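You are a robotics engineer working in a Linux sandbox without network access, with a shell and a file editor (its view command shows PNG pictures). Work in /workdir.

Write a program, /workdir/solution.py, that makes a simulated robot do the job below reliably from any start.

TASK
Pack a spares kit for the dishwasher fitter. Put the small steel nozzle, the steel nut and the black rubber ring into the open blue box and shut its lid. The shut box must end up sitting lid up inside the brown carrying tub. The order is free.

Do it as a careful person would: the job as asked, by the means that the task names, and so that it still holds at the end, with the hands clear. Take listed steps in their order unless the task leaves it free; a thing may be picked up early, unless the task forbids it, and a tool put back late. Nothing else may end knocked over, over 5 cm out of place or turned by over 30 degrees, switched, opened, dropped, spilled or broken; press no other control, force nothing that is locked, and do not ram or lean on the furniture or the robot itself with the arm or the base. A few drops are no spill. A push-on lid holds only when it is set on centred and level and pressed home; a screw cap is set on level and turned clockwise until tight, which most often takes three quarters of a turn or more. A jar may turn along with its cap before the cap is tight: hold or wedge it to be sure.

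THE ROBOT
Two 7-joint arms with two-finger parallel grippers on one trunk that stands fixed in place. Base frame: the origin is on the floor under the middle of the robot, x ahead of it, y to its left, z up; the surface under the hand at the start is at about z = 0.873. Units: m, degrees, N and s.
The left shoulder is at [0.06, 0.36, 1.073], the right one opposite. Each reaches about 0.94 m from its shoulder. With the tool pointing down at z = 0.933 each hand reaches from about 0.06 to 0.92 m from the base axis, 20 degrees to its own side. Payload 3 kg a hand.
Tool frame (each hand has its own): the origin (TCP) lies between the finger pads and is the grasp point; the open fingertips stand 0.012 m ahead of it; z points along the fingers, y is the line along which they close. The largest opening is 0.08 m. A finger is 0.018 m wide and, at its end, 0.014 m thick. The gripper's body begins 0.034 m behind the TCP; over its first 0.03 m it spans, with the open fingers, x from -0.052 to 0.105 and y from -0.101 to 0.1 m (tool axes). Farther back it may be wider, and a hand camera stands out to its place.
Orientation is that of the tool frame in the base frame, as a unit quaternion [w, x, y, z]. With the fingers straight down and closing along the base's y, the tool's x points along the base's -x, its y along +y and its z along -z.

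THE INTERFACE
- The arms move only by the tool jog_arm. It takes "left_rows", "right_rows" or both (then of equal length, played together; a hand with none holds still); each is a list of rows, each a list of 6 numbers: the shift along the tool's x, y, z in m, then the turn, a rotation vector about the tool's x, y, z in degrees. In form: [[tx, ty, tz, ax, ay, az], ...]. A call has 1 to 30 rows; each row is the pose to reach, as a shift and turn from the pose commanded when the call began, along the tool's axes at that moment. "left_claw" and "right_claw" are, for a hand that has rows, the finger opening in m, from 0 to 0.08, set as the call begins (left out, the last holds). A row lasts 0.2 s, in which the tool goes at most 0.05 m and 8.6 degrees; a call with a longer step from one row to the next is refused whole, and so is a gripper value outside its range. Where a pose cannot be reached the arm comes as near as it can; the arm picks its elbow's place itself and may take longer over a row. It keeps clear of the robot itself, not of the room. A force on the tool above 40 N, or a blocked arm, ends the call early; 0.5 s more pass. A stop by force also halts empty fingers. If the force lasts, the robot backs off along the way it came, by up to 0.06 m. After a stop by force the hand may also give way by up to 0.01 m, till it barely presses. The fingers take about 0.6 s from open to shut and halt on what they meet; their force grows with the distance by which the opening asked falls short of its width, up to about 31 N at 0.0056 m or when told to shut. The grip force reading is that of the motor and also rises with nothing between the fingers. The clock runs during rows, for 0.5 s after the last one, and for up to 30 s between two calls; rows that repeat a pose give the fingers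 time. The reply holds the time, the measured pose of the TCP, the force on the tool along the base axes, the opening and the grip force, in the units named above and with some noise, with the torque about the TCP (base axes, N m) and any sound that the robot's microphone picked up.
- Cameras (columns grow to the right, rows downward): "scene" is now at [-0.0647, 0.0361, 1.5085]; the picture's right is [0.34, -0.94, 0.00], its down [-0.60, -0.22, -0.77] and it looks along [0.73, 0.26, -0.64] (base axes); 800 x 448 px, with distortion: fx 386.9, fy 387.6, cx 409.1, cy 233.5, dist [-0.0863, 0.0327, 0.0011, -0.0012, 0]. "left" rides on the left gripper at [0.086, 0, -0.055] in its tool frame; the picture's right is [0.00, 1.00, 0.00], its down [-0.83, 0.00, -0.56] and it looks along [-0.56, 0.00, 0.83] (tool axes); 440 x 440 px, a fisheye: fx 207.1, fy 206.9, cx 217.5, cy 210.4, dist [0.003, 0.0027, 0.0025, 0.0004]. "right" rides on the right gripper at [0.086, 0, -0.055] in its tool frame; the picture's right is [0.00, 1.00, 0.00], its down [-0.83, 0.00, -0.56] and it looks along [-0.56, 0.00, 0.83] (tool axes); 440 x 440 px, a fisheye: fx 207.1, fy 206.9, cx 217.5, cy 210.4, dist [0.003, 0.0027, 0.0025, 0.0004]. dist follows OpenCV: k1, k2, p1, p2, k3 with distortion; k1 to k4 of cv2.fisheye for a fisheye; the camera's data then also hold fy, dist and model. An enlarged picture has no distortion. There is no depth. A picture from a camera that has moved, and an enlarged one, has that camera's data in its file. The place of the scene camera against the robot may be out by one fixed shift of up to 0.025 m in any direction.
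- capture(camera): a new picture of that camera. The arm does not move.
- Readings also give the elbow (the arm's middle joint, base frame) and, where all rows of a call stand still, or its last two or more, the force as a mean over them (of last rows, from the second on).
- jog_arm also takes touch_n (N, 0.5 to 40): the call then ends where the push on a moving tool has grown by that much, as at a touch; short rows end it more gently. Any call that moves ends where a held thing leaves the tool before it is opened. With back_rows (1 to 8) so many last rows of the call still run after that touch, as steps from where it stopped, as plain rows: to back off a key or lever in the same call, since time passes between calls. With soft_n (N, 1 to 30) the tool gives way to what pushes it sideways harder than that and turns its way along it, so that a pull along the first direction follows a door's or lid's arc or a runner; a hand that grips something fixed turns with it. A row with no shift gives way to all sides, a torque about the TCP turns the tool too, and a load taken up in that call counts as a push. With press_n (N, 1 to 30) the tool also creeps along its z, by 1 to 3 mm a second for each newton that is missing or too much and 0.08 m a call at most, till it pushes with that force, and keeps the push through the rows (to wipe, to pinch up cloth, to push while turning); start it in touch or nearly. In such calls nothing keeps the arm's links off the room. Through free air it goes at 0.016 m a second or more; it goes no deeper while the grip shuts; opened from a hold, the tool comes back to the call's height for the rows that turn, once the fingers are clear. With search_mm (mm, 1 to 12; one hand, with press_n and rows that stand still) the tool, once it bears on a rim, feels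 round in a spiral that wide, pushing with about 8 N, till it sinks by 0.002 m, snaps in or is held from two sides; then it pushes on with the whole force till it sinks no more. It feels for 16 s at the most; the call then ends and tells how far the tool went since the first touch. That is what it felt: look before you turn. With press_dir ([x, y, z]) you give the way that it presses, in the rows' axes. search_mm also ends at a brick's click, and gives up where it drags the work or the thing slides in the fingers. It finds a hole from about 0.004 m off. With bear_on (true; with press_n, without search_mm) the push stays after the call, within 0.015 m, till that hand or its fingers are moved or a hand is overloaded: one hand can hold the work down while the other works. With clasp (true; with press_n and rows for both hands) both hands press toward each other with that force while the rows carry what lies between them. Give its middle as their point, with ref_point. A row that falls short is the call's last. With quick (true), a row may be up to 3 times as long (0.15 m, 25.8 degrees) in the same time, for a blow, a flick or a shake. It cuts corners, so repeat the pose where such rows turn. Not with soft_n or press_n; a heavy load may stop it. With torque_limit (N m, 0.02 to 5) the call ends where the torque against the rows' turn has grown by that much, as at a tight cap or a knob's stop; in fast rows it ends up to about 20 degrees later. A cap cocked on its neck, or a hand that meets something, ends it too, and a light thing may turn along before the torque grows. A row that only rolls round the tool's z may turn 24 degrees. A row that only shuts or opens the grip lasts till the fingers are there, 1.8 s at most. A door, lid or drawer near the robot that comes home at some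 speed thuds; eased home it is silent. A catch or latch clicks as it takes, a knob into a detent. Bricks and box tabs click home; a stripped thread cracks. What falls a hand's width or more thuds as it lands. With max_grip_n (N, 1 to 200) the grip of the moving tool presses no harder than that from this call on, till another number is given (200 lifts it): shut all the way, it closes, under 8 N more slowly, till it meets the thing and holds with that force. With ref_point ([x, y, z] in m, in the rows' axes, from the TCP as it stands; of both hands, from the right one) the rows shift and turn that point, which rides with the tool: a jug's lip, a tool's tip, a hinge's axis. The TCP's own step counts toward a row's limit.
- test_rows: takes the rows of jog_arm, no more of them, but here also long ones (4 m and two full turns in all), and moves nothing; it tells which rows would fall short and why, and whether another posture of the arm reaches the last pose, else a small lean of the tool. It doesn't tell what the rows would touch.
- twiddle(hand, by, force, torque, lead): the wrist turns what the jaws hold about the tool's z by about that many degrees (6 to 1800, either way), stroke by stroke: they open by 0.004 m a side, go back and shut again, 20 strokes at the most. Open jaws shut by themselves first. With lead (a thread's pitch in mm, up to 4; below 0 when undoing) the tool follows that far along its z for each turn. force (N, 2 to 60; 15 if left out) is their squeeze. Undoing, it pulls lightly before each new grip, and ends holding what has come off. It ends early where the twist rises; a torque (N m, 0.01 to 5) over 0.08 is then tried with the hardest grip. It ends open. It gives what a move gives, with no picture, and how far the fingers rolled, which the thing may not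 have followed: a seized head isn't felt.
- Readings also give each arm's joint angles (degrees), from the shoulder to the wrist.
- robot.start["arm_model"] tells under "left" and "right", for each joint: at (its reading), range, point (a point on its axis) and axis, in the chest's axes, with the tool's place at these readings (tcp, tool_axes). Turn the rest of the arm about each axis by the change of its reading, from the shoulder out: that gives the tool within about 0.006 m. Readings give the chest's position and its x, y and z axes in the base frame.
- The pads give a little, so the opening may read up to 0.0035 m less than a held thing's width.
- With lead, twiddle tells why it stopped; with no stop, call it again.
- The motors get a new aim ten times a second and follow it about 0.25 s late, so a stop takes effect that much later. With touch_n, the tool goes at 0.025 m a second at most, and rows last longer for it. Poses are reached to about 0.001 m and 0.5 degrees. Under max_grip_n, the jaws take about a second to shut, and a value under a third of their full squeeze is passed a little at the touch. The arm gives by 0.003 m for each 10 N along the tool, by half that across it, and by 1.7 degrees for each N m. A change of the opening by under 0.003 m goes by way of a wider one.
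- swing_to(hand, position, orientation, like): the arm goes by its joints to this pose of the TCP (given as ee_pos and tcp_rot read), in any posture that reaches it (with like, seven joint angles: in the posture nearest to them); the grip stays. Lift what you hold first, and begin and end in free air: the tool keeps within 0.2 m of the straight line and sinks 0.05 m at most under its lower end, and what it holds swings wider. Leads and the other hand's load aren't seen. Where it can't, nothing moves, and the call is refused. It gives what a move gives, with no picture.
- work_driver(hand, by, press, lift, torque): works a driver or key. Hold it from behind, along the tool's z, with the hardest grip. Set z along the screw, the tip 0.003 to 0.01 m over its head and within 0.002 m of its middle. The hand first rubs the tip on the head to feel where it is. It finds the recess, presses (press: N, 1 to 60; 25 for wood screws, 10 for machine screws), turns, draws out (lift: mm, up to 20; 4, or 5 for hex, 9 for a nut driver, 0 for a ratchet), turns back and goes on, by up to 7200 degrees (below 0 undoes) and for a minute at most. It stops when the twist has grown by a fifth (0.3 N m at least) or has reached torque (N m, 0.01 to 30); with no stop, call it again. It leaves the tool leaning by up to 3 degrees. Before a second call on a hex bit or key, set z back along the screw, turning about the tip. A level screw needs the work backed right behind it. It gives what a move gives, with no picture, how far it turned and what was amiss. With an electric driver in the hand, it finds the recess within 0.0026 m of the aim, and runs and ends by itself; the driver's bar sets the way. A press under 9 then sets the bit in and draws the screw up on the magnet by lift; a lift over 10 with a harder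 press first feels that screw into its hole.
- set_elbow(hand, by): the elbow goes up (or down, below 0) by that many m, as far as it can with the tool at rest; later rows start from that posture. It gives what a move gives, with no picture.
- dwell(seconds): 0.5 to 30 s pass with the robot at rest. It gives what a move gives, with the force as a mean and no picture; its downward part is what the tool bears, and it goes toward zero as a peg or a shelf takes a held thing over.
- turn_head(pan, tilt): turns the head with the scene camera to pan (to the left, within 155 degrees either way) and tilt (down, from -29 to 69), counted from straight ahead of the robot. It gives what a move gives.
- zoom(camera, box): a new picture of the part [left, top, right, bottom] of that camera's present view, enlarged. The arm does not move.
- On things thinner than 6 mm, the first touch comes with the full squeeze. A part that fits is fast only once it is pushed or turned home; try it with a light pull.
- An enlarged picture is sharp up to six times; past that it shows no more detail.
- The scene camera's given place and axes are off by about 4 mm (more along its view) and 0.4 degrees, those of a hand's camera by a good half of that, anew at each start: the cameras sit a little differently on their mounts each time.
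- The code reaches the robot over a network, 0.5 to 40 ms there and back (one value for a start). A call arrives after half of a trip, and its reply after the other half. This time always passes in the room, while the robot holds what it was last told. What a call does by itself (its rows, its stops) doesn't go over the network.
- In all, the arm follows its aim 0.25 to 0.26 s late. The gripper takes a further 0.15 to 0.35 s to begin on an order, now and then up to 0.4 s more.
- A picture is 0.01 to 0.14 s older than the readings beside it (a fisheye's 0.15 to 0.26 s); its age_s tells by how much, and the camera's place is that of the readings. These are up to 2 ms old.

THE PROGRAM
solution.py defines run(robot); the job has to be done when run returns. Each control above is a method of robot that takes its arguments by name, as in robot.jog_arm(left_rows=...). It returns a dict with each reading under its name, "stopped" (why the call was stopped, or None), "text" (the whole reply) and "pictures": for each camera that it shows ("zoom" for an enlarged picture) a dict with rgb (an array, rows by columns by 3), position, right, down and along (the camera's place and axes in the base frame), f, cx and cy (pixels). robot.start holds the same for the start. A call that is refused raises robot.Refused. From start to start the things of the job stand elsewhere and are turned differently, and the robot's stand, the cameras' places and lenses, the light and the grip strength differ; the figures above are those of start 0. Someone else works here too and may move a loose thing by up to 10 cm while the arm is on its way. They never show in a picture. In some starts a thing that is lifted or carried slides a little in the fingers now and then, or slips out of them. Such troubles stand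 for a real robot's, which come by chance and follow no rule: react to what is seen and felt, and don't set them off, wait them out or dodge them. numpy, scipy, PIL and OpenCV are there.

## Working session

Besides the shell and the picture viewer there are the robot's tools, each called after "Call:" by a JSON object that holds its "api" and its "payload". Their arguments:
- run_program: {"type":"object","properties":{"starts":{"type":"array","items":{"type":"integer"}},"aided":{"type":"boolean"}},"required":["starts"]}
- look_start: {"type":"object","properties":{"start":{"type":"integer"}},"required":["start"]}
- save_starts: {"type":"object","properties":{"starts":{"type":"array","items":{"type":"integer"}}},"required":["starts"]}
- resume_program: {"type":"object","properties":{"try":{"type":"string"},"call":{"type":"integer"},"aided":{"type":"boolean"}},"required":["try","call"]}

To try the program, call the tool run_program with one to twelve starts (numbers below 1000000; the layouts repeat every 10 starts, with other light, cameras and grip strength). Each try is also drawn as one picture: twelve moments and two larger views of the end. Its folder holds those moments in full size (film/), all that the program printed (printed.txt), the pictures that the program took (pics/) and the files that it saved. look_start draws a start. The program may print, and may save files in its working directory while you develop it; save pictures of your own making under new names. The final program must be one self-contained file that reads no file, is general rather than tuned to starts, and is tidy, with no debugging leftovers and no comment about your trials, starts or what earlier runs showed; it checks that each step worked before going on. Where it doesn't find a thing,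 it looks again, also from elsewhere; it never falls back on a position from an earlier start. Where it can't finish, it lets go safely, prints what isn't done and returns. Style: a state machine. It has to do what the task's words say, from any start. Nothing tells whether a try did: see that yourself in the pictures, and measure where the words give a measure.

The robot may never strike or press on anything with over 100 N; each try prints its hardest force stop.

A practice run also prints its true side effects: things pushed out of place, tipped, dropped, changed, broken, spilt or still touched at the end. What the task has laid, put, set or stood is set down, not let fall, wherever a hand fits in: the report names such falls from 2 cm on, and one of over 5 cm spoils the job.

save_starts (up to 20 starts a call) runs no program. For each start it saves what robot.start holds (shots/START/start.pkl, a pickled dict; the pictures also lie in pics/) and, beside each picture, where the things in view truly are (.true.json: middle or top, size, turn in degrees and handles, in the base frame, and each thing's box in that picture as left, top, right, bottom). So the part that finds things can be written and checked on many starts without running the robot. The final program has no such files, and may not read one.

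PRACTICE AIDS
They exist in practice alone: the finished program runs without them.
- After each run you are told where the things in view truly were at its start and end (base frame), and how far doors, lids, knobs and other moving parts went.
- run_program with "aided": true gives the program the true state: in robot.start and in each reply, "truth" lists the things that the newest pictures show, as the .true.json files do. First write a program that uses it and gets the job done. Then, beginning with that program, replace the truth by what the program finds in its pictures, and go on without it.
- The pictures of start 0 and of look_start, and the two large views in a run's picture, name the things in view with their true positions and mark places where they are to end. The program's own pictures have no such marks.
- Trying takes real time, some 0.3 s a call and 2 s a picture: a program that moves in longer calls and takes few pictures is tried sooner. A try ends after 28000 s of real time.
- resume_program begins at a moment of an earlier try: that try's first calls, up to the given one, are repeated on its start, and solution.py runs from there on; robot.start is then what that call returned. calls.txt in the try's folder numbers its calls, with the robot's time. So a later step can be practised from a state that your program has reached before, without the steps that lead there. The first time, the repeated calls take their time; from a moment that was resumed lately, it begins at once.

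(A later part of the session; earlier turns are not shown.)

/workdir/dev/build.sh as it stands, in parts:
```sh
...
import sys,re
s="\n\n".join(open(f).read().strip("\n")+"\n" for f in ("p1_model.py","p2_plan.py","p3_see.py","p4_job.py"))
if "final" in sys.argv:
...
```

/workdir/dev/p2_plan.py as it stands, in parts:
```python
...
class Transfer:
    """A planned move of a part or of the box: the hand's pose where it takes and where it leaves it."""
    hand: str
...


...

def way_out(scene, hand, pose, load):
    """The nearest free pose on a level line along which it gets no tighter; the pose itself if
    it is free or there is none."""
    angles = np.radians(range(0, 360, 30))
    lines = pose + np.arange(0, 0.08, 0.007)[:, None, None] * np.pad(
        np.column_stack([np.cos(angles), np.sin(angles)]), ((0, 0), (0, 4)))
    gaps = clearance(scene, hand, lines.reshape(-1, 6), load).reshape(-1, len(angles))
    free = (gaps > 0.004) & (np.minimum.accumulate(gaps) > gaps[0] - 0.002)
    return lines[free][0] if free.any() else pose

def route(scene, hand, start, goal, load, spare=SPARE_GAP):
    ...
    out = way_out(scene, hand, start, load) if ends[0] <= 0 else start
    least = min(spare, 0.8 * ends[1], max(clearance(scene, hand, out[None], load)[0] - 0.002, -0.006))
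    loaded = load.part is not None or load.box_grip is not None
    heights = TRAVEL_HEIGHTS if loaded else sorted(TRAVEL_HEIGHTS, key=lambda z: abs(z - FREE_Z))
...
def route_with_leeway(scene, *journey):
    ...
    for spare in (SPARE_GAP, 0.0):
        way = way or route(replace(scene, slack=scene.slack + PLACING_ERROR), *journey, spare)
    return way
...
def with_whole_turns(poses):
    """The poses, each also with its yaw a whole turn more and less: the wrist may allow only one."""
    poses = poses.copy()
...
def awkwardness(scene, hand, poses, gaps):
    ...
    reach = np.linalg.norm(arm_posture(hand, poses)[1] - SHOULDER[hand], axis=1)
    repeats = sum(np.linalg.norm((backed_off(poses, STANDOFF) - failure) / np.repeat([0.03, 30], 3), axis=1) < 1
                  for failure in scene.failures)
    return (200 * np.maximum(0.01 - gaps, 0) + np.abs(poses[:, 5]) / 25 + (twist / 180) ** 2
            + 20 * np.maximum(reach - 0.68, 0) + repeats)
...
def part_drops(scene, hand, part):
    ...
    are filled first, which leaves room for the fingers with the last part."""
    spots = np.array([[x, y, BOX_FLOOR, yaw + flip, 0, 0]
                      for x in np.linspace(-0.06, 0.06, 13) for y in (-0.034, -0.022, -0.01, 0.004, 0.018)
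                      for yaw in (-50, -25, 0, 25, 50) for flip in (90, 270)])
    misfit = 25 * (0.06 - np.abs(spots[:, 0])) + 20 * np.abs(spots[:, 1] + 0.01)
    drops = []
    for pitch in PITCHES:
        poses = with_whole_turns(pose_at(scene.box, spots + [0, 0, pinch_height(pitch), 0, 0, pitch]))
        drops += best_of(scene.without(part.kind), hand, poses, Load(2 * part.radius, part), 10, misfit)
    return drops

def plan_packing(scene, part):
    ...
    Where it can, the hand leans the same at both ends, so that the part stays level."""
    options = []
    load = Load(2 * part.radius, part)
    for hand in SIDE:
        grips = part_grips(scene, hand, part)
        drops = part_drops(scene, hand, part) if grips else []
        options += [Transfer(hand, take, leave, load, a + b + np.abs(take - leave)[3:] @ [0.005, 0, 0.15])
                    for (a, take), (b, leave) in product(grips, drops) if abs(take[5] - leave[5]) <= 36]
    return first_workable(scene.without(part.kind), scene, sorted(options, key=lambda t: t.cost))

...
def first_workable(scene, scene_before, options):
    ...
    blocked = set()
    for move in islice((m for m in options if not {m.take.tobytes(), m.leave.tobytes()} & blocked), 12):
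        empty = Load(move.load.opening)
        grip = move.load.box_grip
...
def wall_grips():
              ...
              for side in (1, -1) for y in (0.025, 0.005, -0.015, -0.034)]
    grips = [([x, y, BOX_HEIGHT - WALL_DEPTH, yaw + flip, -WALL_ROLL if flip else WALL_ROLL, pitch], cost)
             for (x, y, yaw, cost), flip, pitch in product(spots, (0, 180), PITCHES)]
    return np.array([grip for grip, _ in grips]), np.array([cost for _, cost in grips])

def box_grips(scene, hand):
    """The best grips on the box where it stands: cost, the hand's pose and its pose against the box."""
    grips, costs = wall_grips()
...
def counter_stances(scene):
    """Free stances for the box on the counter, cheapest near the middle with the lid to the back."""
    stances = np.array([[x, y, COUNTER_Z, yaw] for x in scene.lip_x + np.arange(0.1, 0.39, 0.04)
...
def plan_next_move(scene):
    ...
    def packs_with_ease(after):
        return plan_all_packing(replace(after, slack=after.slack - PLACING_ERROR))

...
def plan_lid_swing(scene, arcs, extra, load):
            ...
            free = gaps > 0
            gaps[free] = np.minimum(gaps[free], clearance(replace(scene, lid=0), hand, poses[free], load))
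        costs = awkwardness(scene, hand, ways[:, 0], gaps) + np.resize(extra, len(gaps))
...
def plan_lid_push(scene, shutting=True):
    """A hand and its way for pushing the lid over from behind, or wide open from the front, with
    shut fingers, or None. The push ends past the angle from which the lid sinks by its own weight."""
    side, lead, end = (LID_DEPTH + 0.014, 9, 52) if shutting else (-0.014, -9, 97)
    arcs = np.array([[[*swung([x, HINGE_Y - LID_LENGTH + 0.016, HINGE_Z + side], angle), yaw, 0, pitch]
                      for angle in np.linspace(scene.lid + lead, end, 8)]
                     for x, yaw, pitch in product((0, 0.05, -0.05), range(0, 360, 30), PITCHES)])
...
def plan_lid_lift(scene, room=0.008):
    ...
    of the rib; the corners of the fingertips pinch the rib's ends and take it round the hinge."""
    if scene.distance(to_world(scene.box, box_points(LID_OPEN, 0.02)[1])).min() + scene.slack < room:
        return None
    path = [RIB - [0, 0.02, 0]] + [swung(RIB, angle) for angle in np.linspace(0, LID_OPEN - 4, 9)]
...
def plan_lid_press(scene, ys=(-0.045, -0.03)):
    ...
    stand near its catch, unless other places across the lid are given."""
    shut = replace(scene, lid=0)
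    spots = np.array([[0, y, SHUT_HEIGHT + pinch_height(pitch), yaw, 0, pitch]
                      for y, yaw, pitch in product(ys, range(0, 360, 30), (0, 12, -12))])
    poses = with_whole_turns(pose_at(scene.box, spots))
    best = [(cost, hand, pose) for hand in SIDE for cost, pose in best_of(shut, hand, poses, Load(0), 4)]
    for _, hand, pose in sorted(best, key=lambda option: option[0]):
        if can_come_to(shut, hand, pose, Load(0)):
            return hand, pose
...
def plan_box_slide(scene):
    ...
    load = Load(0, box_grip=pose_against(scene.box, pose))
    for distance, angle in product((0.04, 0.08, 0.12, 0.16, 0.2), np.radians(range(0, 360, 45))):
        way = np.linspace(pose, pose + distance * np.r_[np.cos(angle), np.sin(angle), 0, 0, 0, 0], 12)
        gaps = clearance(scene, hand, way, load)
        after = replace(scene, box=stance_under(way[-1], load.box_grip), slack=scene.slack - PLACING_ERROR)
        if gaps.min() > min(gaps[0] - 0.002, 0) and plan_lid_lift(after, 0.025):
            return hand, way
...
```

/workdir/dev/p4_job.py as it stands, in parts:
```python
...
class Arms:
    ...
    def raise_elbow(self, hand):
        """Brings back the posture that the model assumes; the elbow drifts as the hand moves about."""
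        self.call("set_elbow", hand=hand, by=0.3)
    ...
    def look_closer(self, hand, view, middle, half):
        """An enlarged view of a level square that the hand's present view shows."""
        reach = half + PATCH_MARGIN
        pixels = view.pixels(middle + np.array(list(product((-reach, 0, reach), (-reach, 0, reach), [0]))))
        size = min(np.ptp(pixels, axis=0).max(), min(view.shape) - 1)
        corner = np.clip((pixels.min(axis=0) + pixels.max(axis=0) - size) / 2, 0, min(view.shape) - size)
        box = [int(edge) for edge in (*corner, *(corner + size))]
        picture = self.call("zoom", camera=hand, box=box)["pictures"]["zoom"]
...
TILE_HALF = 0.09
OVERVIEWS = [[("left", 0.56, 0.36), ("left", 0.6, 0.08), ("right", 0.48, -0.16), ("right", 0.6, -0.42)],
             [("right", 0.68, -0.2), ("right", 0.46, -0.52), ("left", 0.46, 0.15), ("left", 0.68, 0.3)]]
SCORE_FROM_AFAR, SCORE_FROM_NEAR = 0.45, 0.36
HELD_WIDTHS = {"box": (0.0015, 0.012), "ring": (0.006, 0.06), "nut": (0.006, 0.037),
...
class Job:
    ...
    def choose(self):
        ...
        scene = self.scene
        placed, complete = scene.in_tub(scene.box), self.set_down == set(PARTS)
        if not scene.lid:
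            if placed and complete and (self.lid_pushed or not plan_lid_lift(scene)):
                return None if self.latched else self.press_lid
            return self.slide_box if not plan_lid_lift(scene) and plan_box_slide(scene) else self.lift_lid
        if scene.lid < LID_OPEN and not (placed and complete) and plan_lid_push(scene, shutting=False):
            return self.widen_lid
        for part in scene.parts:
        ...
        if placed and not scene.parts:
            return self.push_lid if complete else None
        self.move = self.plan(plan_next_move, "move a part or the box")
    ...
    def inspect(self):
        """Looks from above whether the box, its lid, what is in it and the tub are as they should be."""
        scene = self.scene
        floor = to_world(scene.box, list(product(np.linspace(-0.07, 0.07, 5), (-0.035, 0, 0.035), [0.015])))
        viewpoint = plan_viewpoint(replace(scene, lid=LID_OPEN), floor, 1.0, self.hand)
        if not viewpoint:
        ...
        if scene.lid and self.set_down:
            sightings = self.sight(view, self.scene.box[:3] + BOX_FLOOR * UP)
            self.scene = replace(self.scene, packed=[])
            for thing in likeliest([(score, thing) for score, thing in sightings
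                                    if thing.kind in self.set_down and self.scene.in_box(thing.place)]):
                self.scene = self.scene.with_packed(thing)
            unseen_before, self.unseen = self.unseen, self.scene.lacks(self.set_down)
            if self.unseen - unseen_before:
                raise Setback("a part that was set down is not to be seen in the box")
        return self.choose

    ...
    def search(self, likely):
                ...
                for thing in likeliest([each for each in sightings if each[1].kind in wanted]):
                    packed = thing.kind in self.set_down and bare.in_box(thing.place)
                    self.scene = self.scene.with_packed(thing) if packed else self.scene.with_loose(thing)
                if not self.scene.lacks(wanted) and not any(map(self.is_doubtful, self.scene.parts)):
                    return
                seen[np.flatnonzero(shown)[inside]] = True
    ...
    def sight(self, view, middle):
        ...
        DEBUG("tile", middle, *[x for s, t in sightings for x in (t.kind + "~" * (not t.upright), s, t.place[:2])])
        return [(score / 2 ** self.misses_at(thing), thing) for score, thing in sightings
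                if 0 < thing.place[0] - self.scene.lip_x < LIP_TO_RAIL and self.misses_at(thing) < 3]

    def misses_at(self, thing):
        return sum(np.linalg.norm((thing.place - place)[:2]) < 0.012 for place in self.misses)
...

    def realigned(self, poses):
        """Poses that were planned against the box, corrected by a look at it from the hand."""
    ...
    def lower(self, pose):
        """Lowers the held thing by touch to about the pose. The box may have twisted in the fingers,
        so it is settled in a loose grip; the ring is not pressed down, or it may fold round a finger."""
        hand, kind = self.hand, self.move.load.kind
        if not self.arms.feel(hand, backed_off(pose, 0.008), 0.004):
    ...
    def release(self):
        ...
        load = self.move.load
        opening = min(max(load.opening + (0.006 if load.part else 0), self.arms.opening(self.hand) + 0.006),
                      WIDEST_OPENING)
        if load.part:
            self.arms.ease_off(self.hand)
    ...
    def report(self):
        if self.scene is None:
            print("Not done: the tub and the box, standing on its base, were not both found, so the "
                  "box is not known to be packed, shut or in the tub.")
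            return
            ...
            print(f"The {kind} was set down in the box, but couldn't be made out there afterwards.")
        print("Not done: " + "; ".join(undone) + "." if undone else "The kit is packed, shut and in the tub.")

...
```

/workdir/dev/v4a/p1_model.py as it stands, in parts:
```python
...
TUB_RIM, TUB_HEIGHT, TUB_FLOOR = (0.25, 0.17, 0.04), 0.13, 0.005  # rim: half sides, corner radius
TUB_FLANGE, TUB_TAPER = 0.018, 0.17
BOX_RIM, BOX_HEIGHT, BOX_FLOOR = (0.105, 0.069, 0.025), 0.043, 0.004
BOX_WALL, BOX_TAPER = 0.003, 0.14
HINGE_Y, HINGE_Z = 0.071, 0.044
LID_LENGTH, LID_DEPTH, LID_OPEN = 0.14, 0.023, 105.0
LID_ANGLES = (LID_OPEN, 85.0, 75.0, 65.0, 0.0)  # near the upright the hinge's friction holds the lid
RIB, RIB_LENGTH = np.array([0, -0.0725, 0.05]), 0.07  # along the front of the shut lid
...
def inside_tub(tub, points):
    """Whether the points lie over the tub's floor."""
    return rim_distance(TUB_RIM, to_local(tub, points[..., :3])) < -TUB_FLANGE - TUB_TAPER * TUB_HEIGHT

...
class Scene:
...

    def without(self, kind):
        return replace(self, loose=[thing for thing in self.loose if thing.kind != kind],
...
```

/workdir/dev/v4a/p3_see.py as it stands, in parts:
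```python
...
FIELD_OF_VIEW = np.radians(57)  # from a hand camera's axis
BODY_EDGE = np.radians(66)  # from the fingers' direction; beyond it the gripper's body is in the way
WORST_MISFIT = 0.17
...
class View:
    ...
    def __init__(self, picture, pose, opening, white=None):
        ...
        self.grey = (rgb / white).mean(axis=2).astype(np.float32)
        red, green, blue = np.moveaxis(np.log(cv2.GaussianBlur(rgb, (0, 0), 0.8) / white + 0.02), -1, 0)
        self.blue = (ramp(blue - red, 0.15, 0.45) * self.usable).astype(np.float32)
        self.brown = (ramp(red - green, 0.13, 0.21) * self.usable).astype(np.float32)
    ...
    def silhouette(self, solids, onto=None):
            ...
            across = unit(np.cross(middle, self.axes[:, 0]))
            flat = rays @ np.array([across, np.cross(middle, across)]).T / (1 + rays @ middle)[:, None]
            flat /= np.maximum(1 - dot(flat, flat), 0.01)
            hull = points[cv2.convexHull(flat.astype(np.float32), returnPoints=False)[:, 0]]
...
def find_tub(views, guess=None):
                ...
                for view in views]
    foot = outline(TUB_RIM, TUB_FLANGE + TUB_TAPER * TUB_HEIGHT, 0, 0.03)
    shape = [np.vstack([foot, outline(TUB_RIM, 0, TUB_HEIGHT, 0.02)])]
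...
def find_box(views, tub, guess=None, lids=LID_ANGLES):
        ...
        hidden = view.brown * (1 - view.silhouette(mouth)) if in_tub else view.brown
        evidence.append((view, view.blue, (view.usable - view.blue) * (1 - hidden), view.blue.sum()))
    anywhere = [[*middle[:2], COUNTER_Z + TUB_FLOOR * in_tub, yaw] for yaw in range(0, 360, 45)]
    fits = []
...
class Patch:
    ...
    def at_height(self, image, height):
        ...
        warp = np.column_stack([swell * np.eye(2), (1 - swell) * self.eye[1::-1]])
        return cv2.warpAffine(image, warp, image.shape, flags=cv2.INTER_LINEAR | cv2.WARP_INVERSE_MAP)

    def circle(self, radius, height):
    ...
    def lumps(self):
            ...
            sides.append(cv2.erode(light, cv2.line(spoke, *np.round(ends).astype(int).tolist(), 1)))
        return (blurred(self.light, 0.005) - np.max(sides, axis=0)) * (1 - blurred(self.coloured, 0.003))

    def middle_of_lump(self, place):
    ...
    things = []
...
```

```bash
cd /workdir/dev; mkdir -p v4b; cp p1_model.py p2_plan.py p3_see.py p4_job.py v4b/; cat > tidy1.py <<'E'
import sys; sys.path.insert(0,'.')
from ed import sub
f='p1_model.py'
sub(f,"# near the upright the hinge's friction holds the lid","# the hinge's friction holds a near upright lid")
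sub(f,"""    return rim_distance(TUB_RIM, to_local(tub, points[..., :3])) < -TUB_FLANGE - TUB_TAPER * TUB_HEIGHT""",
"""    return rim_distance(TUB_RIM, to_local(tub, points[..., :3])) < -TUB_FLOOR_INSET""")
sub(f,"TUB_FLANGE, TUB_TAPER = 0.018, 0.17\n","TUB_FLANGE, TUB_TAPER = 0.018, 0.17\nTUB_FLOOR_INSET = TUB_FLANGE + TUB_TAPER * TUB_HEIGHT\n")
f='p2_plan.py'
sub(f,"A planned move of a part or of the box: the hand's pose where it takes and where it leaves it.","A planned move of a part or of the box: the poses in which the hand takes and leaves it.")
sub(f,"""    least = min(spare, 0.8 * ends[1], max(clearance(scene, hand, out[None], load)[0] - 0.002, -0.006))
""","""    at_outset = clearance(scene, hand, out[None], load)[0]
    least = min(spare, 0.8 * ends[1], max(at_outset - 0.002, -0.006))
""")
sub(f,"The poses, each also with its yaw a whole turn more and less: the wrist may allow only one.","The poses, also with a whole turn more and less of yaw: the wrist may allow only one.")
sub(f,"""    repeats = sum(np.linalg.norm((backed_off(poses, STANDOFF) - failure) / np.repeat([0.03, 30], 3), axis=1) < 1
                  for failure in scene.failures)
""","""    aims, alike = backed_off(poses, STANDOFF), np.repeat([0.03, 30], 3)
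    repeats = sum(np.linalg.norm((aims - failed) / alike, axis=1) < 1 for failed in scene.failures)
""")
sub(f,"""    spots = np.array([[x, y, BOX_FLOOR, yaw + flip, 0, 0]
                      for x in np.linspace(-0.06, 0.06, 13) for y in (-0.034, -0.022, -0.01, 0.004, 0.018)
                      for yaw in (-50, -25, 0, 25, 50) for flip in (90, 270)])
""","""    spots = np.array([[x, y, BOX_FLOOR, yaw + flip, 0, 0] for x in np.linspace(-0.06, 0.06, 13)
                      for y in (-0.034, -0.022, -0.01, 0.004, 0.018)
                      for yaw in (-50, -25, 0, 25, 50) for flip in (90, 270)])
""")
sub(f,"""    drops = []
    for pitch in PITCHES:
        poses = with_whole_turns(pose_at(scene.box, spots + [0, 0, pinch_height(pitch), 0, 0, pitch]))
        drops += best_of(scene.without(part.kind), hand, poses, Load(2 * part.radius, part), 10, misfit)
""","""    rest, load = scene.without(part.kind), Load(2 * part.radius, part)
    drops = []
    for pitch in PITCHES:
        poses = pose_at(scene.box, spots + [0, 0, pinch_height(pitch), 0, 0, pitch])
        drops += best_of(rest, hand, with_whole_turns(poses), load, 10, costs)
""")
sub(f,"    misfit = 25 * (0.06","    costs = 25 * (0.06")
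sub(f,"""        options += [Transfer(hand, take, leave, load, a + b + np.abs(take - leave)[3:] @ [0.005, 0, 0.15])
                    for (a, take), (b, leave) in product(grips, drops) if abs(take[5] - leave[5]) <= 36]
""","""        for (a, take), (b, leave) in product(grips, drops):
            turn, _, lean = np.abs(take - leave)[3:]
            if lean <= 36:
                options.append(Transfer(hand, take, leave, load, a + b + turn / 200 + 0.15 * lean))
""")
sub(f,"""    for move in islice((m for m in options if not {m.take.tobytes(), m.leave.tobytes()} & blocked), 12):
""","""    untried = (m for m in options if not {m.take.tobytes(), m.leave.tobytes()} & blocked)
    for move in islice(untried, 12):
""")
sub(f,"""    grips = [([x, y, BOX_HEIGHT - WALL_DEPTH, yaw + flip, -WALL_ROLL if flip else WALL_ROLL, pitch], cost)
             for (x, y, yaw, cost), flip, pitch in product(spots, (0, 180), PITCHES)]
""","""    flips = (0, WALL_ROLL), (180, -WALL_ROLL)
    grips = [([x, y, BOX_HEIGHT - WALL_DEPTH, yaw + flip, roll, pitch], cost)
             for (x, y, yaw, cost), (flip, roll), pitch in product(spots, flips, PITCHES)]
""")
sub(f,"The best grips on the box where it stands: cost, the hand's pose and its pose against the box.","The best grips on the box where it stands: cost, pose, and that pose against the box.")
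sub(f,"Free stances for the box on the counter, cheapest near the middle with the lid to the back.","Free stances for the box on the counter, cheapest mid-counter with the lid to the back.")
sub(f,"""    options = []
    for hand in SIDE:
        gaps = approach_clearance(scene, hand, ways[:, 0], load)
""","""    shut = replace(scene, lid=0)
    options = []
    for hand in SIDE:
        gaps = approach_clearance(scene, hand, ways[:, 0], load)
""")
sub(f,"clearance(replace(scene, lid=0), hand, poses[free], load))","clearance(shut, hand, poses[free], load))")
sub(f,"shut fingers, or None. The push ends past the angle from which the lid sinks by its own weight.","shut fingers, or None. The push ends where the lid goes on by its own weight.")
sub(f,"""    arcs = np.array([[[*swung([x, HINGE_Y - LID_LENGTH + 0.016, HINGE_Z + side], angle), yaw, 0, pitch]
""","""    y, z = HINGE_Y - LID_LENGTH + 0.016, HINGE_Z + side
    arcs = np.array([[[*swung([x, y, z], angle), yaw, 0, pitch]
""")
sub(f,"""    if scene.distance(to_world(scene.box, box_points(LID_OPEN, 0.02)[1])).min() + scene.slack < room:
""","""    open_lid = to_world(scene.box, box_points(LID_OPEN, 0.02)[1])
    if scene.distance(open_lid).min() + scene.slack < room:
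""")
sub(f,"""    best = [(cost, hand, pose) for hand in SIDE for cost, pose in best_of(shut, hand, poses, Load(0), 4)]
""","""    best = [(cost, hand, pose) for hand in SIDE
            for cost, pose in best_of(shut, hand, poses, Load(0), 4)]
""")
sub(f,"""    for distance, angle in product((0.04, 0.08, 0.12, 0.16, 0.2), np.radians(range(0, 360, 45))):
        way = np.linspace(pose, pose + distance * np.r_[np.cos(angle), np.sin(angle), 0, 0, 0, 0], 12)
        gaps = clearance(scene, hand, way, load)
        after = replace(scene, box=stance_under(way[-1], load.box_grip), slack=scene.slack - PLACING_ERROR)
""","""    for distance, direction in product((0.04, 0.08, 0.12, 0.16, 0.2), level_directions(8)):
        way = np.linspace(pose, pose + distance * direction, 12)
        gaps = clearance(scene, hand, way, load)
        after = replace(scene, box=stance_under(way[-1], load.box_grip)).eased(-PLACING_ERROR)
""")
sub(f,"""    angles = np.radians(range(0, 360, 30))
    lines = pose + np.arange(0, 0.08, 0.007)[:, None, None] * np.pad(
        np.column_stack([np.cos(angles), np.sin(angles)]), ((0, 0), (0, 4)))
    gaps = clearance(scene, hand, lines.reshape(-1, 6), load).reshape(-1, len(angles))
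""","""    lines = pose + np.arange(0, 0.08, 0.007)[:, None, None] * level_directions(12)
    gaps = clearance(scene, hand, lines.reshape(-1, 6), load).reshape(lines.shape[:2])
""")
sub(f,"""def way_out(""",'''def level_directions(count):
    """So many changes of a pose, each a level shift of unit length, evenly spread all round."""
    angles = np.linspace(0, 2 * np.pi, count, endpoint=False)
    return np.pad(np.column_stack([np.cos(angles), np.sin(angles)]), ((0, 0), (0, 4)))


def way_out(''')
sub(f,"route(replace(scene, slack=scene.slack + PLACING_ERROR), *journey, spare)","route(scene.eased(PLACING_ERROR), *journey, spare)")
sub(f,"plan_all_packing(replace(after, slack=after.slack - PLACING_ERROR))","plan_all_packing(after.eased(-PLACING_ERROR))")
sub('p1_model.py','''    def without(self, kind):''','''    def eased(self, by):
        """The scene with so much more slack."""
        return replace(self, slack=self.slack + by)

    def without(self, kind):''')
f='p3_see.py'
sub(f,"# from the fingers' direction; beyond it the gripper's body is in the way","# from the fingers' direction; beyond it lies the gripper's body")
sub(f,"""        red, green, blue = np.moveaxis(np.log(cv2.GaussianBlur(rgb, (0, 0), 0.8) / white + 0.02), -1, 0)
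""","""        smooth = cv2.GaussianBlur(rgb, (0, 0), 0.8)
        red, green, blue = np.moveaxis(np.log(smooth / white + 0.02), -1, 0)
""")
sub(f,"""            flat = rays @ np.array([across, np.cross(middle, across)]).T / (1 + rays @ middle)[:, None]
""","""            plane = np.array([across, np.cross(middle, across)])
            flat = rays @ plane.T / (1 + rays @ middle)[:, None]
""")
sub(f,"""        evidence.append((view, view.blue, (view.usable - view.blue) * (1 - hidden), view.blue.sum()))
""","""        plain = (view.usable - view.blue) * (1 - hidden)
        evidence.append((view, view.blue, plain, view.blue.sum()))
""")
sub(f,"outline(TUB_RIM, TUB_FLANGE + TUB_TAPER * TUB_HEIGHT, 0, 0.03)","outline(TUB_RIM, TUB_FLOOR_INSET, 0, 0.03)")
sub(f,"""        return cv2.warpAffine(image, warp, image.shape, flags=cv2.INTER_LINEAR | cv2.WARP_INVERSE_MAP)
""","""        flags = cv2.INTER_LINEAR | cv2.WARP_INVERSE_MAP
        return cv2.warpAffine(image, warp, image.shape, flags=flags)
""")
sub(f,"""        return (blurred(self.light, 0.005) - np.max(sides, axis=0)) * (1 - blurred(self.coloured, 0.003))
""","""        brighter = blurred(self.light, 0.005) - np.max(sides, axis=0)
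        return brighter * (1 - blurred(self.coloured, 0.003))
""")
sub(f,"""            weights = ramp(self.light - outside, 0.05, 0.22) * (distance < 0.016) + 1e-3 * (distance < 0.002)
""","""            bright = ramp(self.light - outside, 0.05, 0.22)
            weights = bright * (distance < 0.016) + 1e-3 * (distance < 0.002)
""")
sub(f,"""        place = view.place(view.pixels(patch.middle_of_lump(place)), scene.level(place) + lift) - lift * UP
""","""        pixel = view.pixels(patch.middle_of_lump(place))
        place = view.place(pixel, scene.level(place) + lift) - lift * UP
""")
sub(f,"    for score, thing in sorted(sightings,","    for _, thing in sorted(sightings,")
f='p4_job.py'
sub(f,"Brings back the posture that the model assumes; the elbow drifts as the hand moves about.","Brings back the posture that the model assumes; the elbow drifts as the hand moves.")
sub(f,"""        reach = half + PATCH_MARGIN
        pixels = view.pixels(middle + np.array(list(product((-reach, 0, reach), (-reach, 0, reach), [0]))))
        size = min(np.ptp(pixels, axis=0).max(), min(view.shape) - 1)
        corner = np.clip((pixels.min(axis=0) + pixels.max(axis=0) - size) / 2, 0, min(view.shape) - size)
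""","""        square = np.array(list(product((-1, 0, 1), (-1, 0, 1), [0])))
        pixels = view.pixels(middle + (half + PATCH_MARGIN) * square)
        low, high, side = pixels.min(axis=0), pixels.max(axis=0), min(view.shape)
        size = min((high - low).max(), side - 1)
        corner = np.clip((low + high - size) / 2, 0, side - size)
""")
sub(f,"""OVERVIEWS = [[("left", 0.56, 0.36), ("left", 0.6, 0.08), ("right", 0.48, -0.16), ("right", 0.6, -0.42)],
             [("right", 0.68, -0.2), ("right", 0.46, -0.52), ("left", 0.46, 0.15), ("left", 0.68, 0.3)]]
""","""OVERVIEWS = [  # the hand and its x and y; the second round only if the first isn't enough
    [("left", 0.56, 0.36), ("left", 0.6, 0.08), ("right", 0.48, -0.16), ("right", 0.6, -0.42)],
    [("right", 0.68, -0.2), ("right", 0.46, -0.52), ("left", 0.46, 0.15), ("left", 0.68, 0.3)]]
""")
sub(f,"""        placed, complete = scene.in_tub(scene.box), self.set_down == set(PARTS)
        if not scene.lid:
            if placed and complete and (self.lid_pushed or not plan_lid_lift(scene)):
                return None if self.latched else self.press_lid
            return self.slide_box if not plan_lid_lift(scene) and plan_box_slide(scene) else self.lift_lid
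        if scene.lid < LID_OPEN and not (placed and complete) and plan_lid_push(scene, shutting=False):
""","""        placed = scene.in_tub(scene.box)
        ready = placed and self.set_down == set(PARTS)
        if not scene.lid:
            if ready and (self.lid_pushed or not plan_lid_lift(scene)):
                return None if self.latched else self.press_lid
            cramped = not plan_lid_lift(scene) and plan_box_slide(scene)
            return self.slide_box if cramped else self.lift_lid
        if scene.lid < LID_OPEN and not ready and plan_lid_push(scene, shutting=False):
""")
sub(f,"return self.push_lid if complete else None","return self.push_lid if ready else None")
sub(f,"Looks from above whether the box, its lid, what is in it and the tub are as they should be.","Looks from above whether the box, its lid, its load and the tub are as they should be.")
sub(f,"""        floor = to_world(scene.box, list(product(np.linspace(-0.07, 0.07, 5), (-0.035, 0, 0.035), [0.015])))
""","""        spots = list(product(np.linspace(-0.07, 0.07, 5), (-0.035, 0, 0.035), [0.015]))
        floor = to_world(scene.box, spots)
""")
sub(f,"""            sightings = self.sight(view, self.scene.box[:3] + BOX_FLOOR * UP)
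            self.scene = replace(self.scene, packed=[])
            for thing in likeliest([(score, thing) for score, thing in sightings
                                    if thing.kind in self.set_down and self.scene.in_box(thing.place)]):
                self.scene = self.scene.with_packed(thing)
            unseen_before, self.unseen = self.unseen, self.scene.lacks(self.set_down)
            if self.unseen - unseen_before:
                raise Setback("a part that was set down is not to be seen in the box")
""","""            self.check_contents(view)
""")
sub(f,"""    def realigned(self, poses):""",'''    def check_contents(self, view):
        """Makes sure that the parts that were set down are in the box, and notes just where."""
        sightings = self.sight(view, self.scene.box[:3] + BOX_FLOOR * UP)
        inside = [(score, thing) for score, thing in sightings
                  if thing.kind in self.set_down and self.scene.in_box(thing.place)]
        self.scene = replace(self.scene, packed=[])
        for thing in likeliest(inside):
            self.scene = self.scene.with_packed(thing)
        unseen_before, self.unseen = self.unseen, self.scene.lacks(self.set_down)
        if self.unseen - unseen_before:
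            raise Setback("a part that was set down is not to be seen in the box")

    def realigned(self, poses):''')
sub(f,"""                    packed = thing.kind in self.set_down and bare.in_box(thing.place)
                    self.scene = self.scene.with_packed(thing) if packed else self.scene.with_loose(thing)
                if not self.scene.lacks(wanted) and not any(map(self.is_doubtful, self.scene.parts)):
""","""                    if thing.kind in self.set_down and bare.in_box(thing.place):
                        self.scene = self.scene.with_packed(thing)
                    else:
                        self.scene = self.scene.with_loose(thing)
                if not (self.scene.lacks(wanted) or any(map(self.is_doubtful, self.scene.parts))):
""")
sub(f,"""        return [(score / 2 ** self.misses_at(thing), thing) for score, thing in sightings
                if 0 < thing.place[0] - self.scene.lip_x < LIP_TO_RAIL and self.misses_at(thing) < 3]
""","""        return [(score / 2 ** self.misses_at(thing), thing) for score, thing in sightings
                if self.misses_at(thing) < 3
                and 0 < thing.place[0] - self.scene.lip_x < LIP_TO_RAIL]
""")
sub(f,'''        """Lowers the held thing by touch to about the pose. The box may have twisted in the fingers,
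        so it is settled in a loose grip; the ring is not pressed down, or it may fold round a finger."""''',
'''        """Lowers the held thing by touch to about the pose. The box may have twisted in the
        fingers, so it is settled in a loose grip; the ring is not pressed down, or it may fold
        round a finger."""''')
sub(f,"""        opening = min(max(load.opening + (0.006 if load.part else 0), self.arms.opening(self.hand) + 0.006),
                      WIDEST_OPENING)
""","""        planned = load.opening + (0.006 if load.part else 0)
        opening = min(max(planned, self.arms.opening(self.hand) + 0.006), WIDEST_OPENING)
""")
sub(f,'''            print("Not done: the tub and the box, standing on its base, were not both found, so the "
                  "box is not known to be packed, shut or in the tub.")''','''            print("Not done: the tub and the box, standing on its base, were not both found, so "
                  "the box is not known to be packed, shut or in the tub.")''')
sub(f,'''        print("Not done: " + "; ".join(undone) + "." if undone else "The kit is packed, shut and in the tub.")''',
'''        if undone:
            print(f"Not done: {'; '.join(undone)}.")
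        else:
            print("The kit is packed, shut and in the tub.")''')
E
python tidy1.py; ./build.sh final; awk 'length>100 {print FILENAME":"FNR": "$0}' ../solution.py; timeout 400 python t_mc2.py "[0,1,2,4,5,6,7,8,9,10,11,12]"; python t_slide.py "range(0,12)"
```

```text
0 ok   r.ring^12/12 r.nut^12/12 l.nozzle^-12/-12 r.boxT 2s
1 ok   r.ring^12/12 r.nut r.nozzle r.boxT 3s
4 ok   r.ring^-12/-12 r.nut r.nozzle^-12/-12 r.boxT 2s
2 ok   *box r.ring r.nut r.nozzle l.boxT 4s
5 ok   r.ring^12/12 r.nut r.nozzle r.boxT^12/12 2s
6 ok   r.ring *box l.nut^12/12 r.nozzle l.boxT^-12/-12 3s
7 ok   r.ring *nut r.nut r.nozzle l.boxT 3s
8 ok   r.ring^12/12 r.nut^12/12 r.nozzle^-12/-12 l.boxT^-12/-12 2s
9 ok   r.ring r.nut^-24/-12 r.nozzle l.boxT 3s
10 ok   *box r.ring r.nut r.nozzle l.boxT 4s
12 ok   r.ring r.nut r.nozzle r.boxT 2s
11 ok   r.box^12/12 *ring r.box^12/12 r.ring r.nut r.nozzle r.boxT 14s
12 of 12
0 [   0.31   -0.19    0.87 -156.81] lift 0s
2 [  0.2   -0.06   0.87 -90.64] lift 0s
1 [  0.17  -0.2    0.87 171.9 ] ('slide', 'right', array([-0.03, -0.03])) 0s
3 [  0.16  -0.27   0.87 178.61] lift 0s
4 [  0.22  -0.05   0.87 -27.18] lift 0s
5 [  0.3   -0.11   0.87 135.54] lift 0s
6 [ 0.29  0.01  0.87 82.94] ('slide', 'right', array([-0.03, -0.03])) 0s
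8 [   0.29   -0.09    0.87 -162.28] lift 0s
7 [   0.26   -0.17    0.87 -153.41] ('slide', 'right', array([-0.03, -0.03])) 0s
9 [ 0.3  -0.2   0.87  3.02] lift 0s
10 [  0.26  -0.14   0.87 142.64] lift 0s
11 [  0.29  -0.     0.87 154.47] ('slide', 'right', array([ 0.  , -0.08])) 0s
[8 4]
```

```bash
cd /workdir/dev; mkdir -p v4c; cp p1_model.py p2_plan.py p3_see.py p4_job.py v4c/; ./build.sh
```

```text
(no output)
```

Call:
{"api": "run_program", "payload": {"starts": [86,87,88,89,90,91,92,93,94,95,96,97]}}

```text
start 86: the program ran to its end; ended at 298 s after 136 calls; force stops 0; side effects: none; picture: runs/049_start86/film.png
truly, at the start (base frame, m): rinse nozzle middle [0.574, -0.425, 0.885], turned 12.0 degrees; lunch box middle [0.685, -0.26, 0.894], turned 84.0 degrees; wash arm nut middle [0.441, -0.189, 0.881], turned 0.0 degrees; drain seal middle [0.807, -0.416, 0.876], turned -78.0 degrees; clearing tub middle [0.655, 0.159, 0.938], turned 86.0 degrees; lunch box lid middle [0.574, -0.248, 0.983], turned to 105.0 degrees (shut 0.0, open 105.0)
truly, at the end (base frame, m): rinse nozzle middle [0.626, 0.165, 0.894], turned -15.0 degrees; lunch box middle [0.655, 0.161, 0.899], turned -3.0 degrees; wash arm nut middle [0.602, 0.142, 0.89], turned -83.0 degrees; drain seal middle [0.7, 0.151, 0.885], turned -30.0 degrees; clearing tub middle [0.655, 0.159, 0.938], turned 86.0 degrees; lunch box lid middle [0.655, 0.159, 0.945], turned to -0.0 degrees (shut 0.0, open 105.0)
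truly, parts that move: lunch box lid turns from 0 (shut) to 105 (open) degrees: 105 at the start, -0 to 105 on the way, -0 at the end
136 The kit is packed, shut and in the tub.
cpu 42 pics 37

start 87: the program ran to its end; ended at 320 s after 142 calls; force stops 0; side effects: none; picture: runs/049_start87/film.png
truly, at the start (base frame, m): rinse nozzle middle [0.558, -0.194, 0.885], turned -78.0 degrees; lunch box middle [0.761, -0.211, 0.894], turned 177.0 degrees; wash arm nut middle [0.414, -0.145, 0.881], turned -167.0 degrees; drain seal middle [0.57, -0.423, 0.876], turned 85.0 degrees; clearing tub middle [0.625, 0.155, 0.938], turned -8.0 degrees; lunch box lid middle [0.755, -0.323, 0.983], turned to 105.0 degrees (shut 0.0, open 105.0)
truly, at the end (base frame, m): rinse nozzle middle [0.63, 0.18, 0.894], turned -90.0 degrees; lunch box middle [0.646, 0.16, 0.899], turned 173.0 degrees; wash arm nut middle [0.59, 0.185, 0.89], turned -133.0 degrees; drain seal middle [0.689, 0.161, 0.885], turned 48.0 degrees; clearing tub middle [0.625, 0.155, 0.938], turned -8.0 degrees; lunch box lid middle [0.647, 0.162, 0.945], turned to -0.0 degrees (shut 0.0, open 105.0)
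truly, parts that move: lunch box lid turns from 0 (shut) to 105 (open) degrees: 105 at the start, -0 to 105 on the way, -0 at the end
142 The kit is packed, shut and in the tub.
cpu 44 pics 39

start 88: the program ran to its end; ended at 287 s after 129 calls; force stops 0; side effects: none; picture: runs/049_start88/film.png
truly, at the start (base frame, m): rinse nozzle middle [0.439, -0.297, 0.885], turned -9.0 degrees; lunch box middle [0.632, -0.222, 0.894], turned 78.0 degrees; wash arm nut middle [0.626, -0.466, 0.881], turned -144.0 degrees; drain seal middle [0.792, -0.39, 0.876], turned 177.0 degrees; clearing tub middle [0.69, 0.2, 0.938], turned -98.0 degrees; lunch box lid middle [0.522, -0.2, 0.983], turned to 105.0 degrees (shut 0.0, open 105.0)
truly, at the end (base frame, m): rinse nozzle middle [0.713, 0.23, 0.894], turned 53.0 degrees; lunch box middle [0.689, 0.223, 0.899], turned 82.0 degrees; wash arm nut middle [0.718, 0.269, 0.89], turned -142.0 degrees; drain seal middle [0.704, 0.182, 0.885], turned 164.0 degrees; clearing tub middle [0.69, 0.2, 0.938], turned -98.0 degrees; lunch box lid middle [0.692, 0.222, 0.945], turned to -0.0 degrees (shut 0.0, open 105.0)
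truly, parts that move: lunch box lid turns from 0 (shut) to 105 (open) degrees: 105 at the start, -0 to 105 on the way, -0 at the end
129 The kit is packed, shut and in the tub.
cpu 39 pics 32

start 89: the program ran to its end; ended at 370 s after 164 calls; force stops 0; side effects: none; picture: runs/049_start89/film.png
truly, at the start (base frame, m): rinse nozzle middle [0.468, -0.004, 0.885], turned -125.0 degrees; lunch box middle [0.668, -0.237, 0.894], turned -145.0 degrees; wash arm nut middle [0.474, -0.185, 0.881], turned 169.0 degrees; drain seal middle [0.543, -0.45, 0.876], turned -25.0 degrees; clearing tub middle [0.537, 0.293, 0.938], turned -89.0 degrees; lunch box lid middle [0.733, -0.328, 0.983], turned to 105.0 degrees (shut 0.0, open 105.0); levelling foot middle [0.674, -0.471, 0.894], turned -90.0 degrees
truly, at the end (base frame, m): rinse nozzle middle [0.542, 0.241, 0.894], turned 77.0 degrees; lunch box middle [0.533, 0.282, 0.899], turned -179.0 degrees; wash arm nut middle [0.59, 0.245, 0.89], turned 129.0 degrees; drain seal middle [0.492, 0.276, 0.885], turned -67.0 degrees; clearing tub middle [0.537, 0.293, 0.938], turned -89.0 degrees; lunch box lid middle [0.533, 0.285, 0.945], turned to -0.0 degrees (shut 0.0, open 105.0)
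truly, parts that move: lunch box lid turns from 0 (shut) to 105 (open) degrees: 105 at the start, -0 to 105 on the way, -0 at the end
114 inspect: the box or its lid is not where it should be
164 The kit is packed, shut and in the tub.
cpu 55 pics 42

start 90: the program ran to its end; ended at 432 s after 192 calls; force stops 1, the hardest at 40 N; side effects: none; picture: runs/049_start90/film.png
truly, at the start (base frame, m): rinse nozzle middle [0.512, 0.023, 0.885], turned 102.0 degrees; lunch box middle [0.647, -0.067, 0.894], turned 114.0 degrees; wash arm nut middle [0.416, -0.21, 0.881], turned -173.0 degrees; drain seal middle [0.445, -0.27, 0.876], turned 76.0 degrees; clearing tub middle [0.65, 0.35, 0.938], turned -86.0 degrees; lunch box lid middle [0.545, -0.112, 0.983], turned to 105.0 degrees (shut 0.0, open 105.0); levelling foot middle [0.724, -0.39, 0.894], turned -90.0 degrees
truly, at the end (base frame, m): rinse nozzle middle [0.628, 0.39, 0.894], turned -143.0 degrees; lunch box middle [0.648, 0.373, 0.899], turned -86.0 degrees; wash arm nut middle [0.621, 0.433, 0.89], turned -39.0 degrees; drain seal middle [0.642, 0.331, 0.885], turned 135.0 degrees; clearing tub middle [0.65, 0.35, 0.938], turned -86.0 degrees; lunch box lid middle [0.645, 0.372, 0.945], turned to -0.0 degrees (shut 0.0, open 105.0)
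truly, parts that move: lunch box lid turns from 0 (shut) to 105 (open) degrees: 105 at the start, -0 to 105 on the way, -0 at the end
79 grip: stopped in row 9 (right hand): the force on the tool passed its limit at 40 N (the readings are from after the stop); the commanded pose is now the measured one
192 The kit is packed, shut and in the tub.
cpu 77 pics 57

start 91: the program ran to its end; ended at 422 s after 190 calls; force stops 0; side effects: none; picture: runs/049_start91/film.png
truly, at the start (base frame, m): rinse nozzle middle [0.554, -0.099, 0.885], turned -155.0 degrees; lunch box middle [0.744, -0.11, 0.894], turned 53.0 degrees; wash arm nut middle [0.556, -0.351, 0.881], turned -78.0 degrees; drain seal middle [0.748, -0.417, 0.876], turned -98.0 degrees; clearing tub middle [0.634, 0.369, 0.938], turned 179.0 degrees; lunch box lid middle [0.655, -0.042, 0.983], turned to 105.0 degrees (shut 0.0, open 105.0)
truly, at the end (base frame, m): rinse nozzle middle [0.645, 0.401, 0.894], turned -151.0 degrees; lunch box middle [0.637, 0.371, 0.899], turned -91.0 degrees; wash arm nut middle [0.619, 0.424, 0.89], turned 141.0 degrees; drain seal middle [0.63, 0.329, 0.885], turned -146.0 degrees; clearing tub middle [0.634, 0.369, 0.938], turned 179.0 degrees; lunch box lid middle [0.634, 0.371, 0.945], turned to -0.0 degrees (shut 0.0, open 105.0)
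truly, parts that move: lunch box lid turns from 0 (shut) to 105 (open) degrees: 105 at the start, -0 to 105 on the way, -0 at the end
35 grip: stopped in row 4 (right hand): the held thing left the tool; the commanded pose is now the measured one
190 The kit is packed, shut and in the tub.
cpu 73 pics 55

start 92: the program ran to its end; ended at 278 s after 126 calls; force stops 0; side effects: none; picture: runs/049_start92/film.png
truly, at the start (base frame, m): rinse nozzle middle [0.47, 0.05, 0.885], turned -171.0 degrees; lunch box middle [0.718, -0.005, 0.894], turned -68.0 degrees; wash arm nut middle [0.538, -0.097, 0.881], turned 72.0 degrees; drain seal middle [0.632, -0.299, 0.876], turned 143.0 degrees; clearing tub middle [0.666, 0.424, 0.938], turned -74.0 degrees; lunch box lid middle [0.821, 0.038, 0.983], turned to 105.0 degrees (shut 0.0, open 105.0)
truly, at the end (base frame, m): rinse nozzle middle [0.717, 0.333, 0.894], turned 98.0 degrees; lunch box middle [0.695, 0.331, 0.899], turned -164.0 degrees; wash arm nut middle [0.74, 0.366, 0.89], turned -27.0 degrees; drain seal middle [0.655, 0.328, 0.885], turned 51.0 degrees; clearing tub middle [0.666, 0.424, 0.938], turned -74.0 degrees; lunch box lid middle [0.695, 0.334, 0.945], turned to -0.0 degrees (shut 0.0, open 105.0)
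truly, parts that move: lunch box lid turns from 0 (shut) to 105 (open) degrees: 105 at the start, -0 to 105 on the way, -0 at the end
126 The kit is packed, shut and in the tub.
cpu 39 pics 30

start 93: the program ran to its end; ended at 300 s after 134 calls; force stops 0; side effects: none; picture: runs/049_start93/film.png
truly, at the start (base frame, m): rinse nozzle middle [0.388, -0.007, 0.885], turned -129.0 degrees; lunch box middle [0.685, -0.115, 0.894], turned 44.0 degrees; wash arm nut middle [0.453, -0.111, 0.881], turned 1.0 degrees; drain seal middle [0.586, -0.39, 0.876], turned 72.0 degrees; clearing tub middle [0.555, 0.333, 0.938], turned -107.0 degrees; lunch box lid middle [0.607, -0.034, 0.983], turned to 105.0 degrees (shut 0.0, open 105.0)
truly, at the end (base frame, m): rinse nozzle middle [0.542, 0.314, 0.894], turned 161.0 degrees; lunch box middle [0.554, 0.334, 0.899], turned -16.0 degrees; wash arm nut middle [0.507, 0.341, 0.89], turned 91.0 degrees; drain seal middle [0.599, 0.316, 0.885], turned 18.0 degrees; clearing tub middle [0.555, 0.333, 0.938], turned -107.0 degrees; lunch box lid middle [0.553, 0.332, 0.945], turned to -0.0 degrees (shut 0.0, open 105.0)
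truly, parts that move: lunch box lid turns from 0 (shut) to 105 (open) degrees: 105 at the start, -0 to 105 on the way, -0 at the end
134 The kit is packed, shut and in the tub.
cpu 44 pics 36

start 94: the program ran to its end; ended at 416 s after 177 calls; force stops 0; side effects: none; picture: runs/049_start94/film.png
truly, at the start (base frame, m): rinse nozzle middle [0.547, -0.06, 0.885], turned -16.0 degrees; lunch box middle [0.572, -0.234, 0.894], turned 89.0 degrees; wash arm nut middle [0.494, -0.395, 0.881], turned 139.0 degrees; drain seal middle [0.517, -0.46, 0.876], turned -174.0 degrees; clearing tub middle [0.547, 0.247, 0.938], turned -87.0 degrees; lunch box lid middle [0.46, -0.232, 0.983], turned to 105.0 degrees (shut 0.0, open 105.0)
truly, at the end (base frame, m): rinse nozzle middle [0.577, 0.219, 0.894], turned -54.0 degrees; lunch box middle [0.547, 0.25, 0.899], turned 3.0 degrees; wash arm nut middle [0.596, 0.243, 0.89], turned -160.0 degrees; drain seal middle [0.506, 0.241, 0.885], turned -122.0 degrees; clearing tub middle [0.547, 0.247, 0.938], turned -87.0 degrees; lunch box lid middle [0.547, 0.248, 0.945], turned to -0.0 degrees (shut 0.0, open 105.0)
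truly, parts that move: lunch box lid turns from 0 (shut) to 105 (open) degrees: 105 at the start, -0 to 105 on the way, -0 at the end
42 put_down: the thing didn't come to stand at the height of its place
177 The kit is packed, shut and in the tub.
cpu 94 pics 53

start 95: the program ran to its end; ended at 386 s after 176 calls; force stops 1, the hardest at 40 N; side effects: none; picture: runs/049_start95/film.png
truly, at the start (base frame, m): rinse nozzle middle [0.53, -0.303, 0.885], turned 146.0 degrees; lunch box middle [0.764, -0.236, 0.894], turned 103.0 degrees; wash arm nut middle [0.487, -0.205, 0.881], turned -70.0 degrees; drain seal middle [0.591, -0.456, 0.876], turned -135.0 degrees; clearing tub middle [0.585, 0.318, 0.938], turned -105.0 degrees; lunch box lid middle [0.655, -0.261, 0.983], turned to 105.0 degrees (shut 0.0, open 105.0)
truly, at the end (base frame, m): rinse nozzle middle [0.551, 0.326, 0.894], turned -26.0 degrees; lunch box middle [0.592, 0.337, 0.899], turned -105.0 degrees; wash arm nut middle [0.566, 0.282, 0.89], turned 83.0 degrees; drain seal middle [0.579, 0.382, 0.885], turned 19.0 degrees; clearing tub middle [0.585, 0.318, 0.938], turned -105.0 degrees; lunch box lid middle [0.589, 0.338, 0.945], turned to -0.0 degrees (shut 0.0, open 105.0)
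truly, parts that move: lunch box lid turns from 0 (shut) to 105 (open) degrees: 105 at the start, -0 to 105 on the way, -0 at the end
78 grip: stopped in row 10 (right hand): the force on the tool passed its limit at 40 N (the readings are from after the stop); the commanded pose is now the measured one
176 The kit is packed, shut and in the tub.
cpu 68 pics 58

start 96: the program ran to its end; ended at 389 s after 182 calls; force stops 0; side effects: none; picture: runs/049_start96/film.png
truly, at the start (base frame, m): rinse nozzle middle [0.574, -0.425, 0.885], turned 12.0 degrees; lunch box middle [0.685, -0.26, 0.894], turned 84.0 degrees; wash arm nut middle [0.441, -0.189, 0.881], turned 0.0 degrees; drain seal middle [0.807, -0.416, 0.876], turned -78.0 degrees; clearing tub middle [0.655, 0.159, 0.938], turned 86.0 degrees; lunch box lid middle [0.574, -0.248, 0.983], turned to 105.0 degrees (shut 0.0, open 105.0)
truly, at the end (base frame, m): rinse nozzle middle [0.673, 0.137, 0.894], turned -39.0 degrees; lunch box middle [0.655, 0.159, 0.899], turned -3.0 degrees; wash arm nut middle [0.714, 0.148, 0.89], turned -62.0 degrees; drain seal middle [0.612, 0.144, 0.885], turned 133.0 degrees; clearing tub middle [0.655, 0.159, 0.938], turned 86.0 degrees; lunch box lid middle [0.655, 0.156, 0.945], turned to -0.0 degrees (shut 0.0, open 105.0)
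truly, parts that move: lunch box lid turns from 0 (shut) to 105 (open) degrees: 105 at the start, -0 to 105 on the way, -0 at the end
39 carry: stopped in row 14 (right hand): the held thing left the tool; the commanded pose is now the measured one
182 The kit is packed, shut and in the tub.
cpu 73 pics 61

start 97: the program ran to its end; ended at 322 s after 143 calls; force stops 0; side effects: none; picture: runs/049_start97/film.png
truly, at the start (base frame, m): rinse nozzle middle [0.558, -0.194, 0.885], turned -77.0 degrees; lunch box middle [0.761, -0.211, 0.894], turned 177.0 degrees; wash arm nut middle [0.414, -0.145, 0.881], turned -167.0 degrees; drain seal middle [0.57, -0.423, 0.876], turned 85.0 degrees; clearing tub middle [0.624, 0.155, 0.938], turned -8.0 degrees; lunch box lid middle [0.756, -0.323, 0.983], turned to 105.0 degrees (shut 0.0, open 105.0)
truly, at the end (base frame, m): rinse nozzle middle [0.617, 0.158, 0.894], turned -118.0 degrees; lunch box middle [0.645, 0.158, 0.899], turned 172.0 degrees; wash arm nut middle [0.588, 0.186, 0.89], turned -134.0 degrees; drain seal middle [0.686, 0.16, 0.885], turned 45.0 degrees; clearing tub middle [0.624, 0.155, 0.938], turned -8.0 degrees; lunch box lid middle [0.646, 0.161, 0.945], turned to -0.0 degrees (shut 0.0, open 105.0)
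truly, parts that move: lunch box lid turns from 0 (shut) to 105 (open) degrees: 105 at the start, -0 to 105 on the way, -0 at the end
143 The kit is packed, shut and in the tub.
cpu 45 pics 39
```

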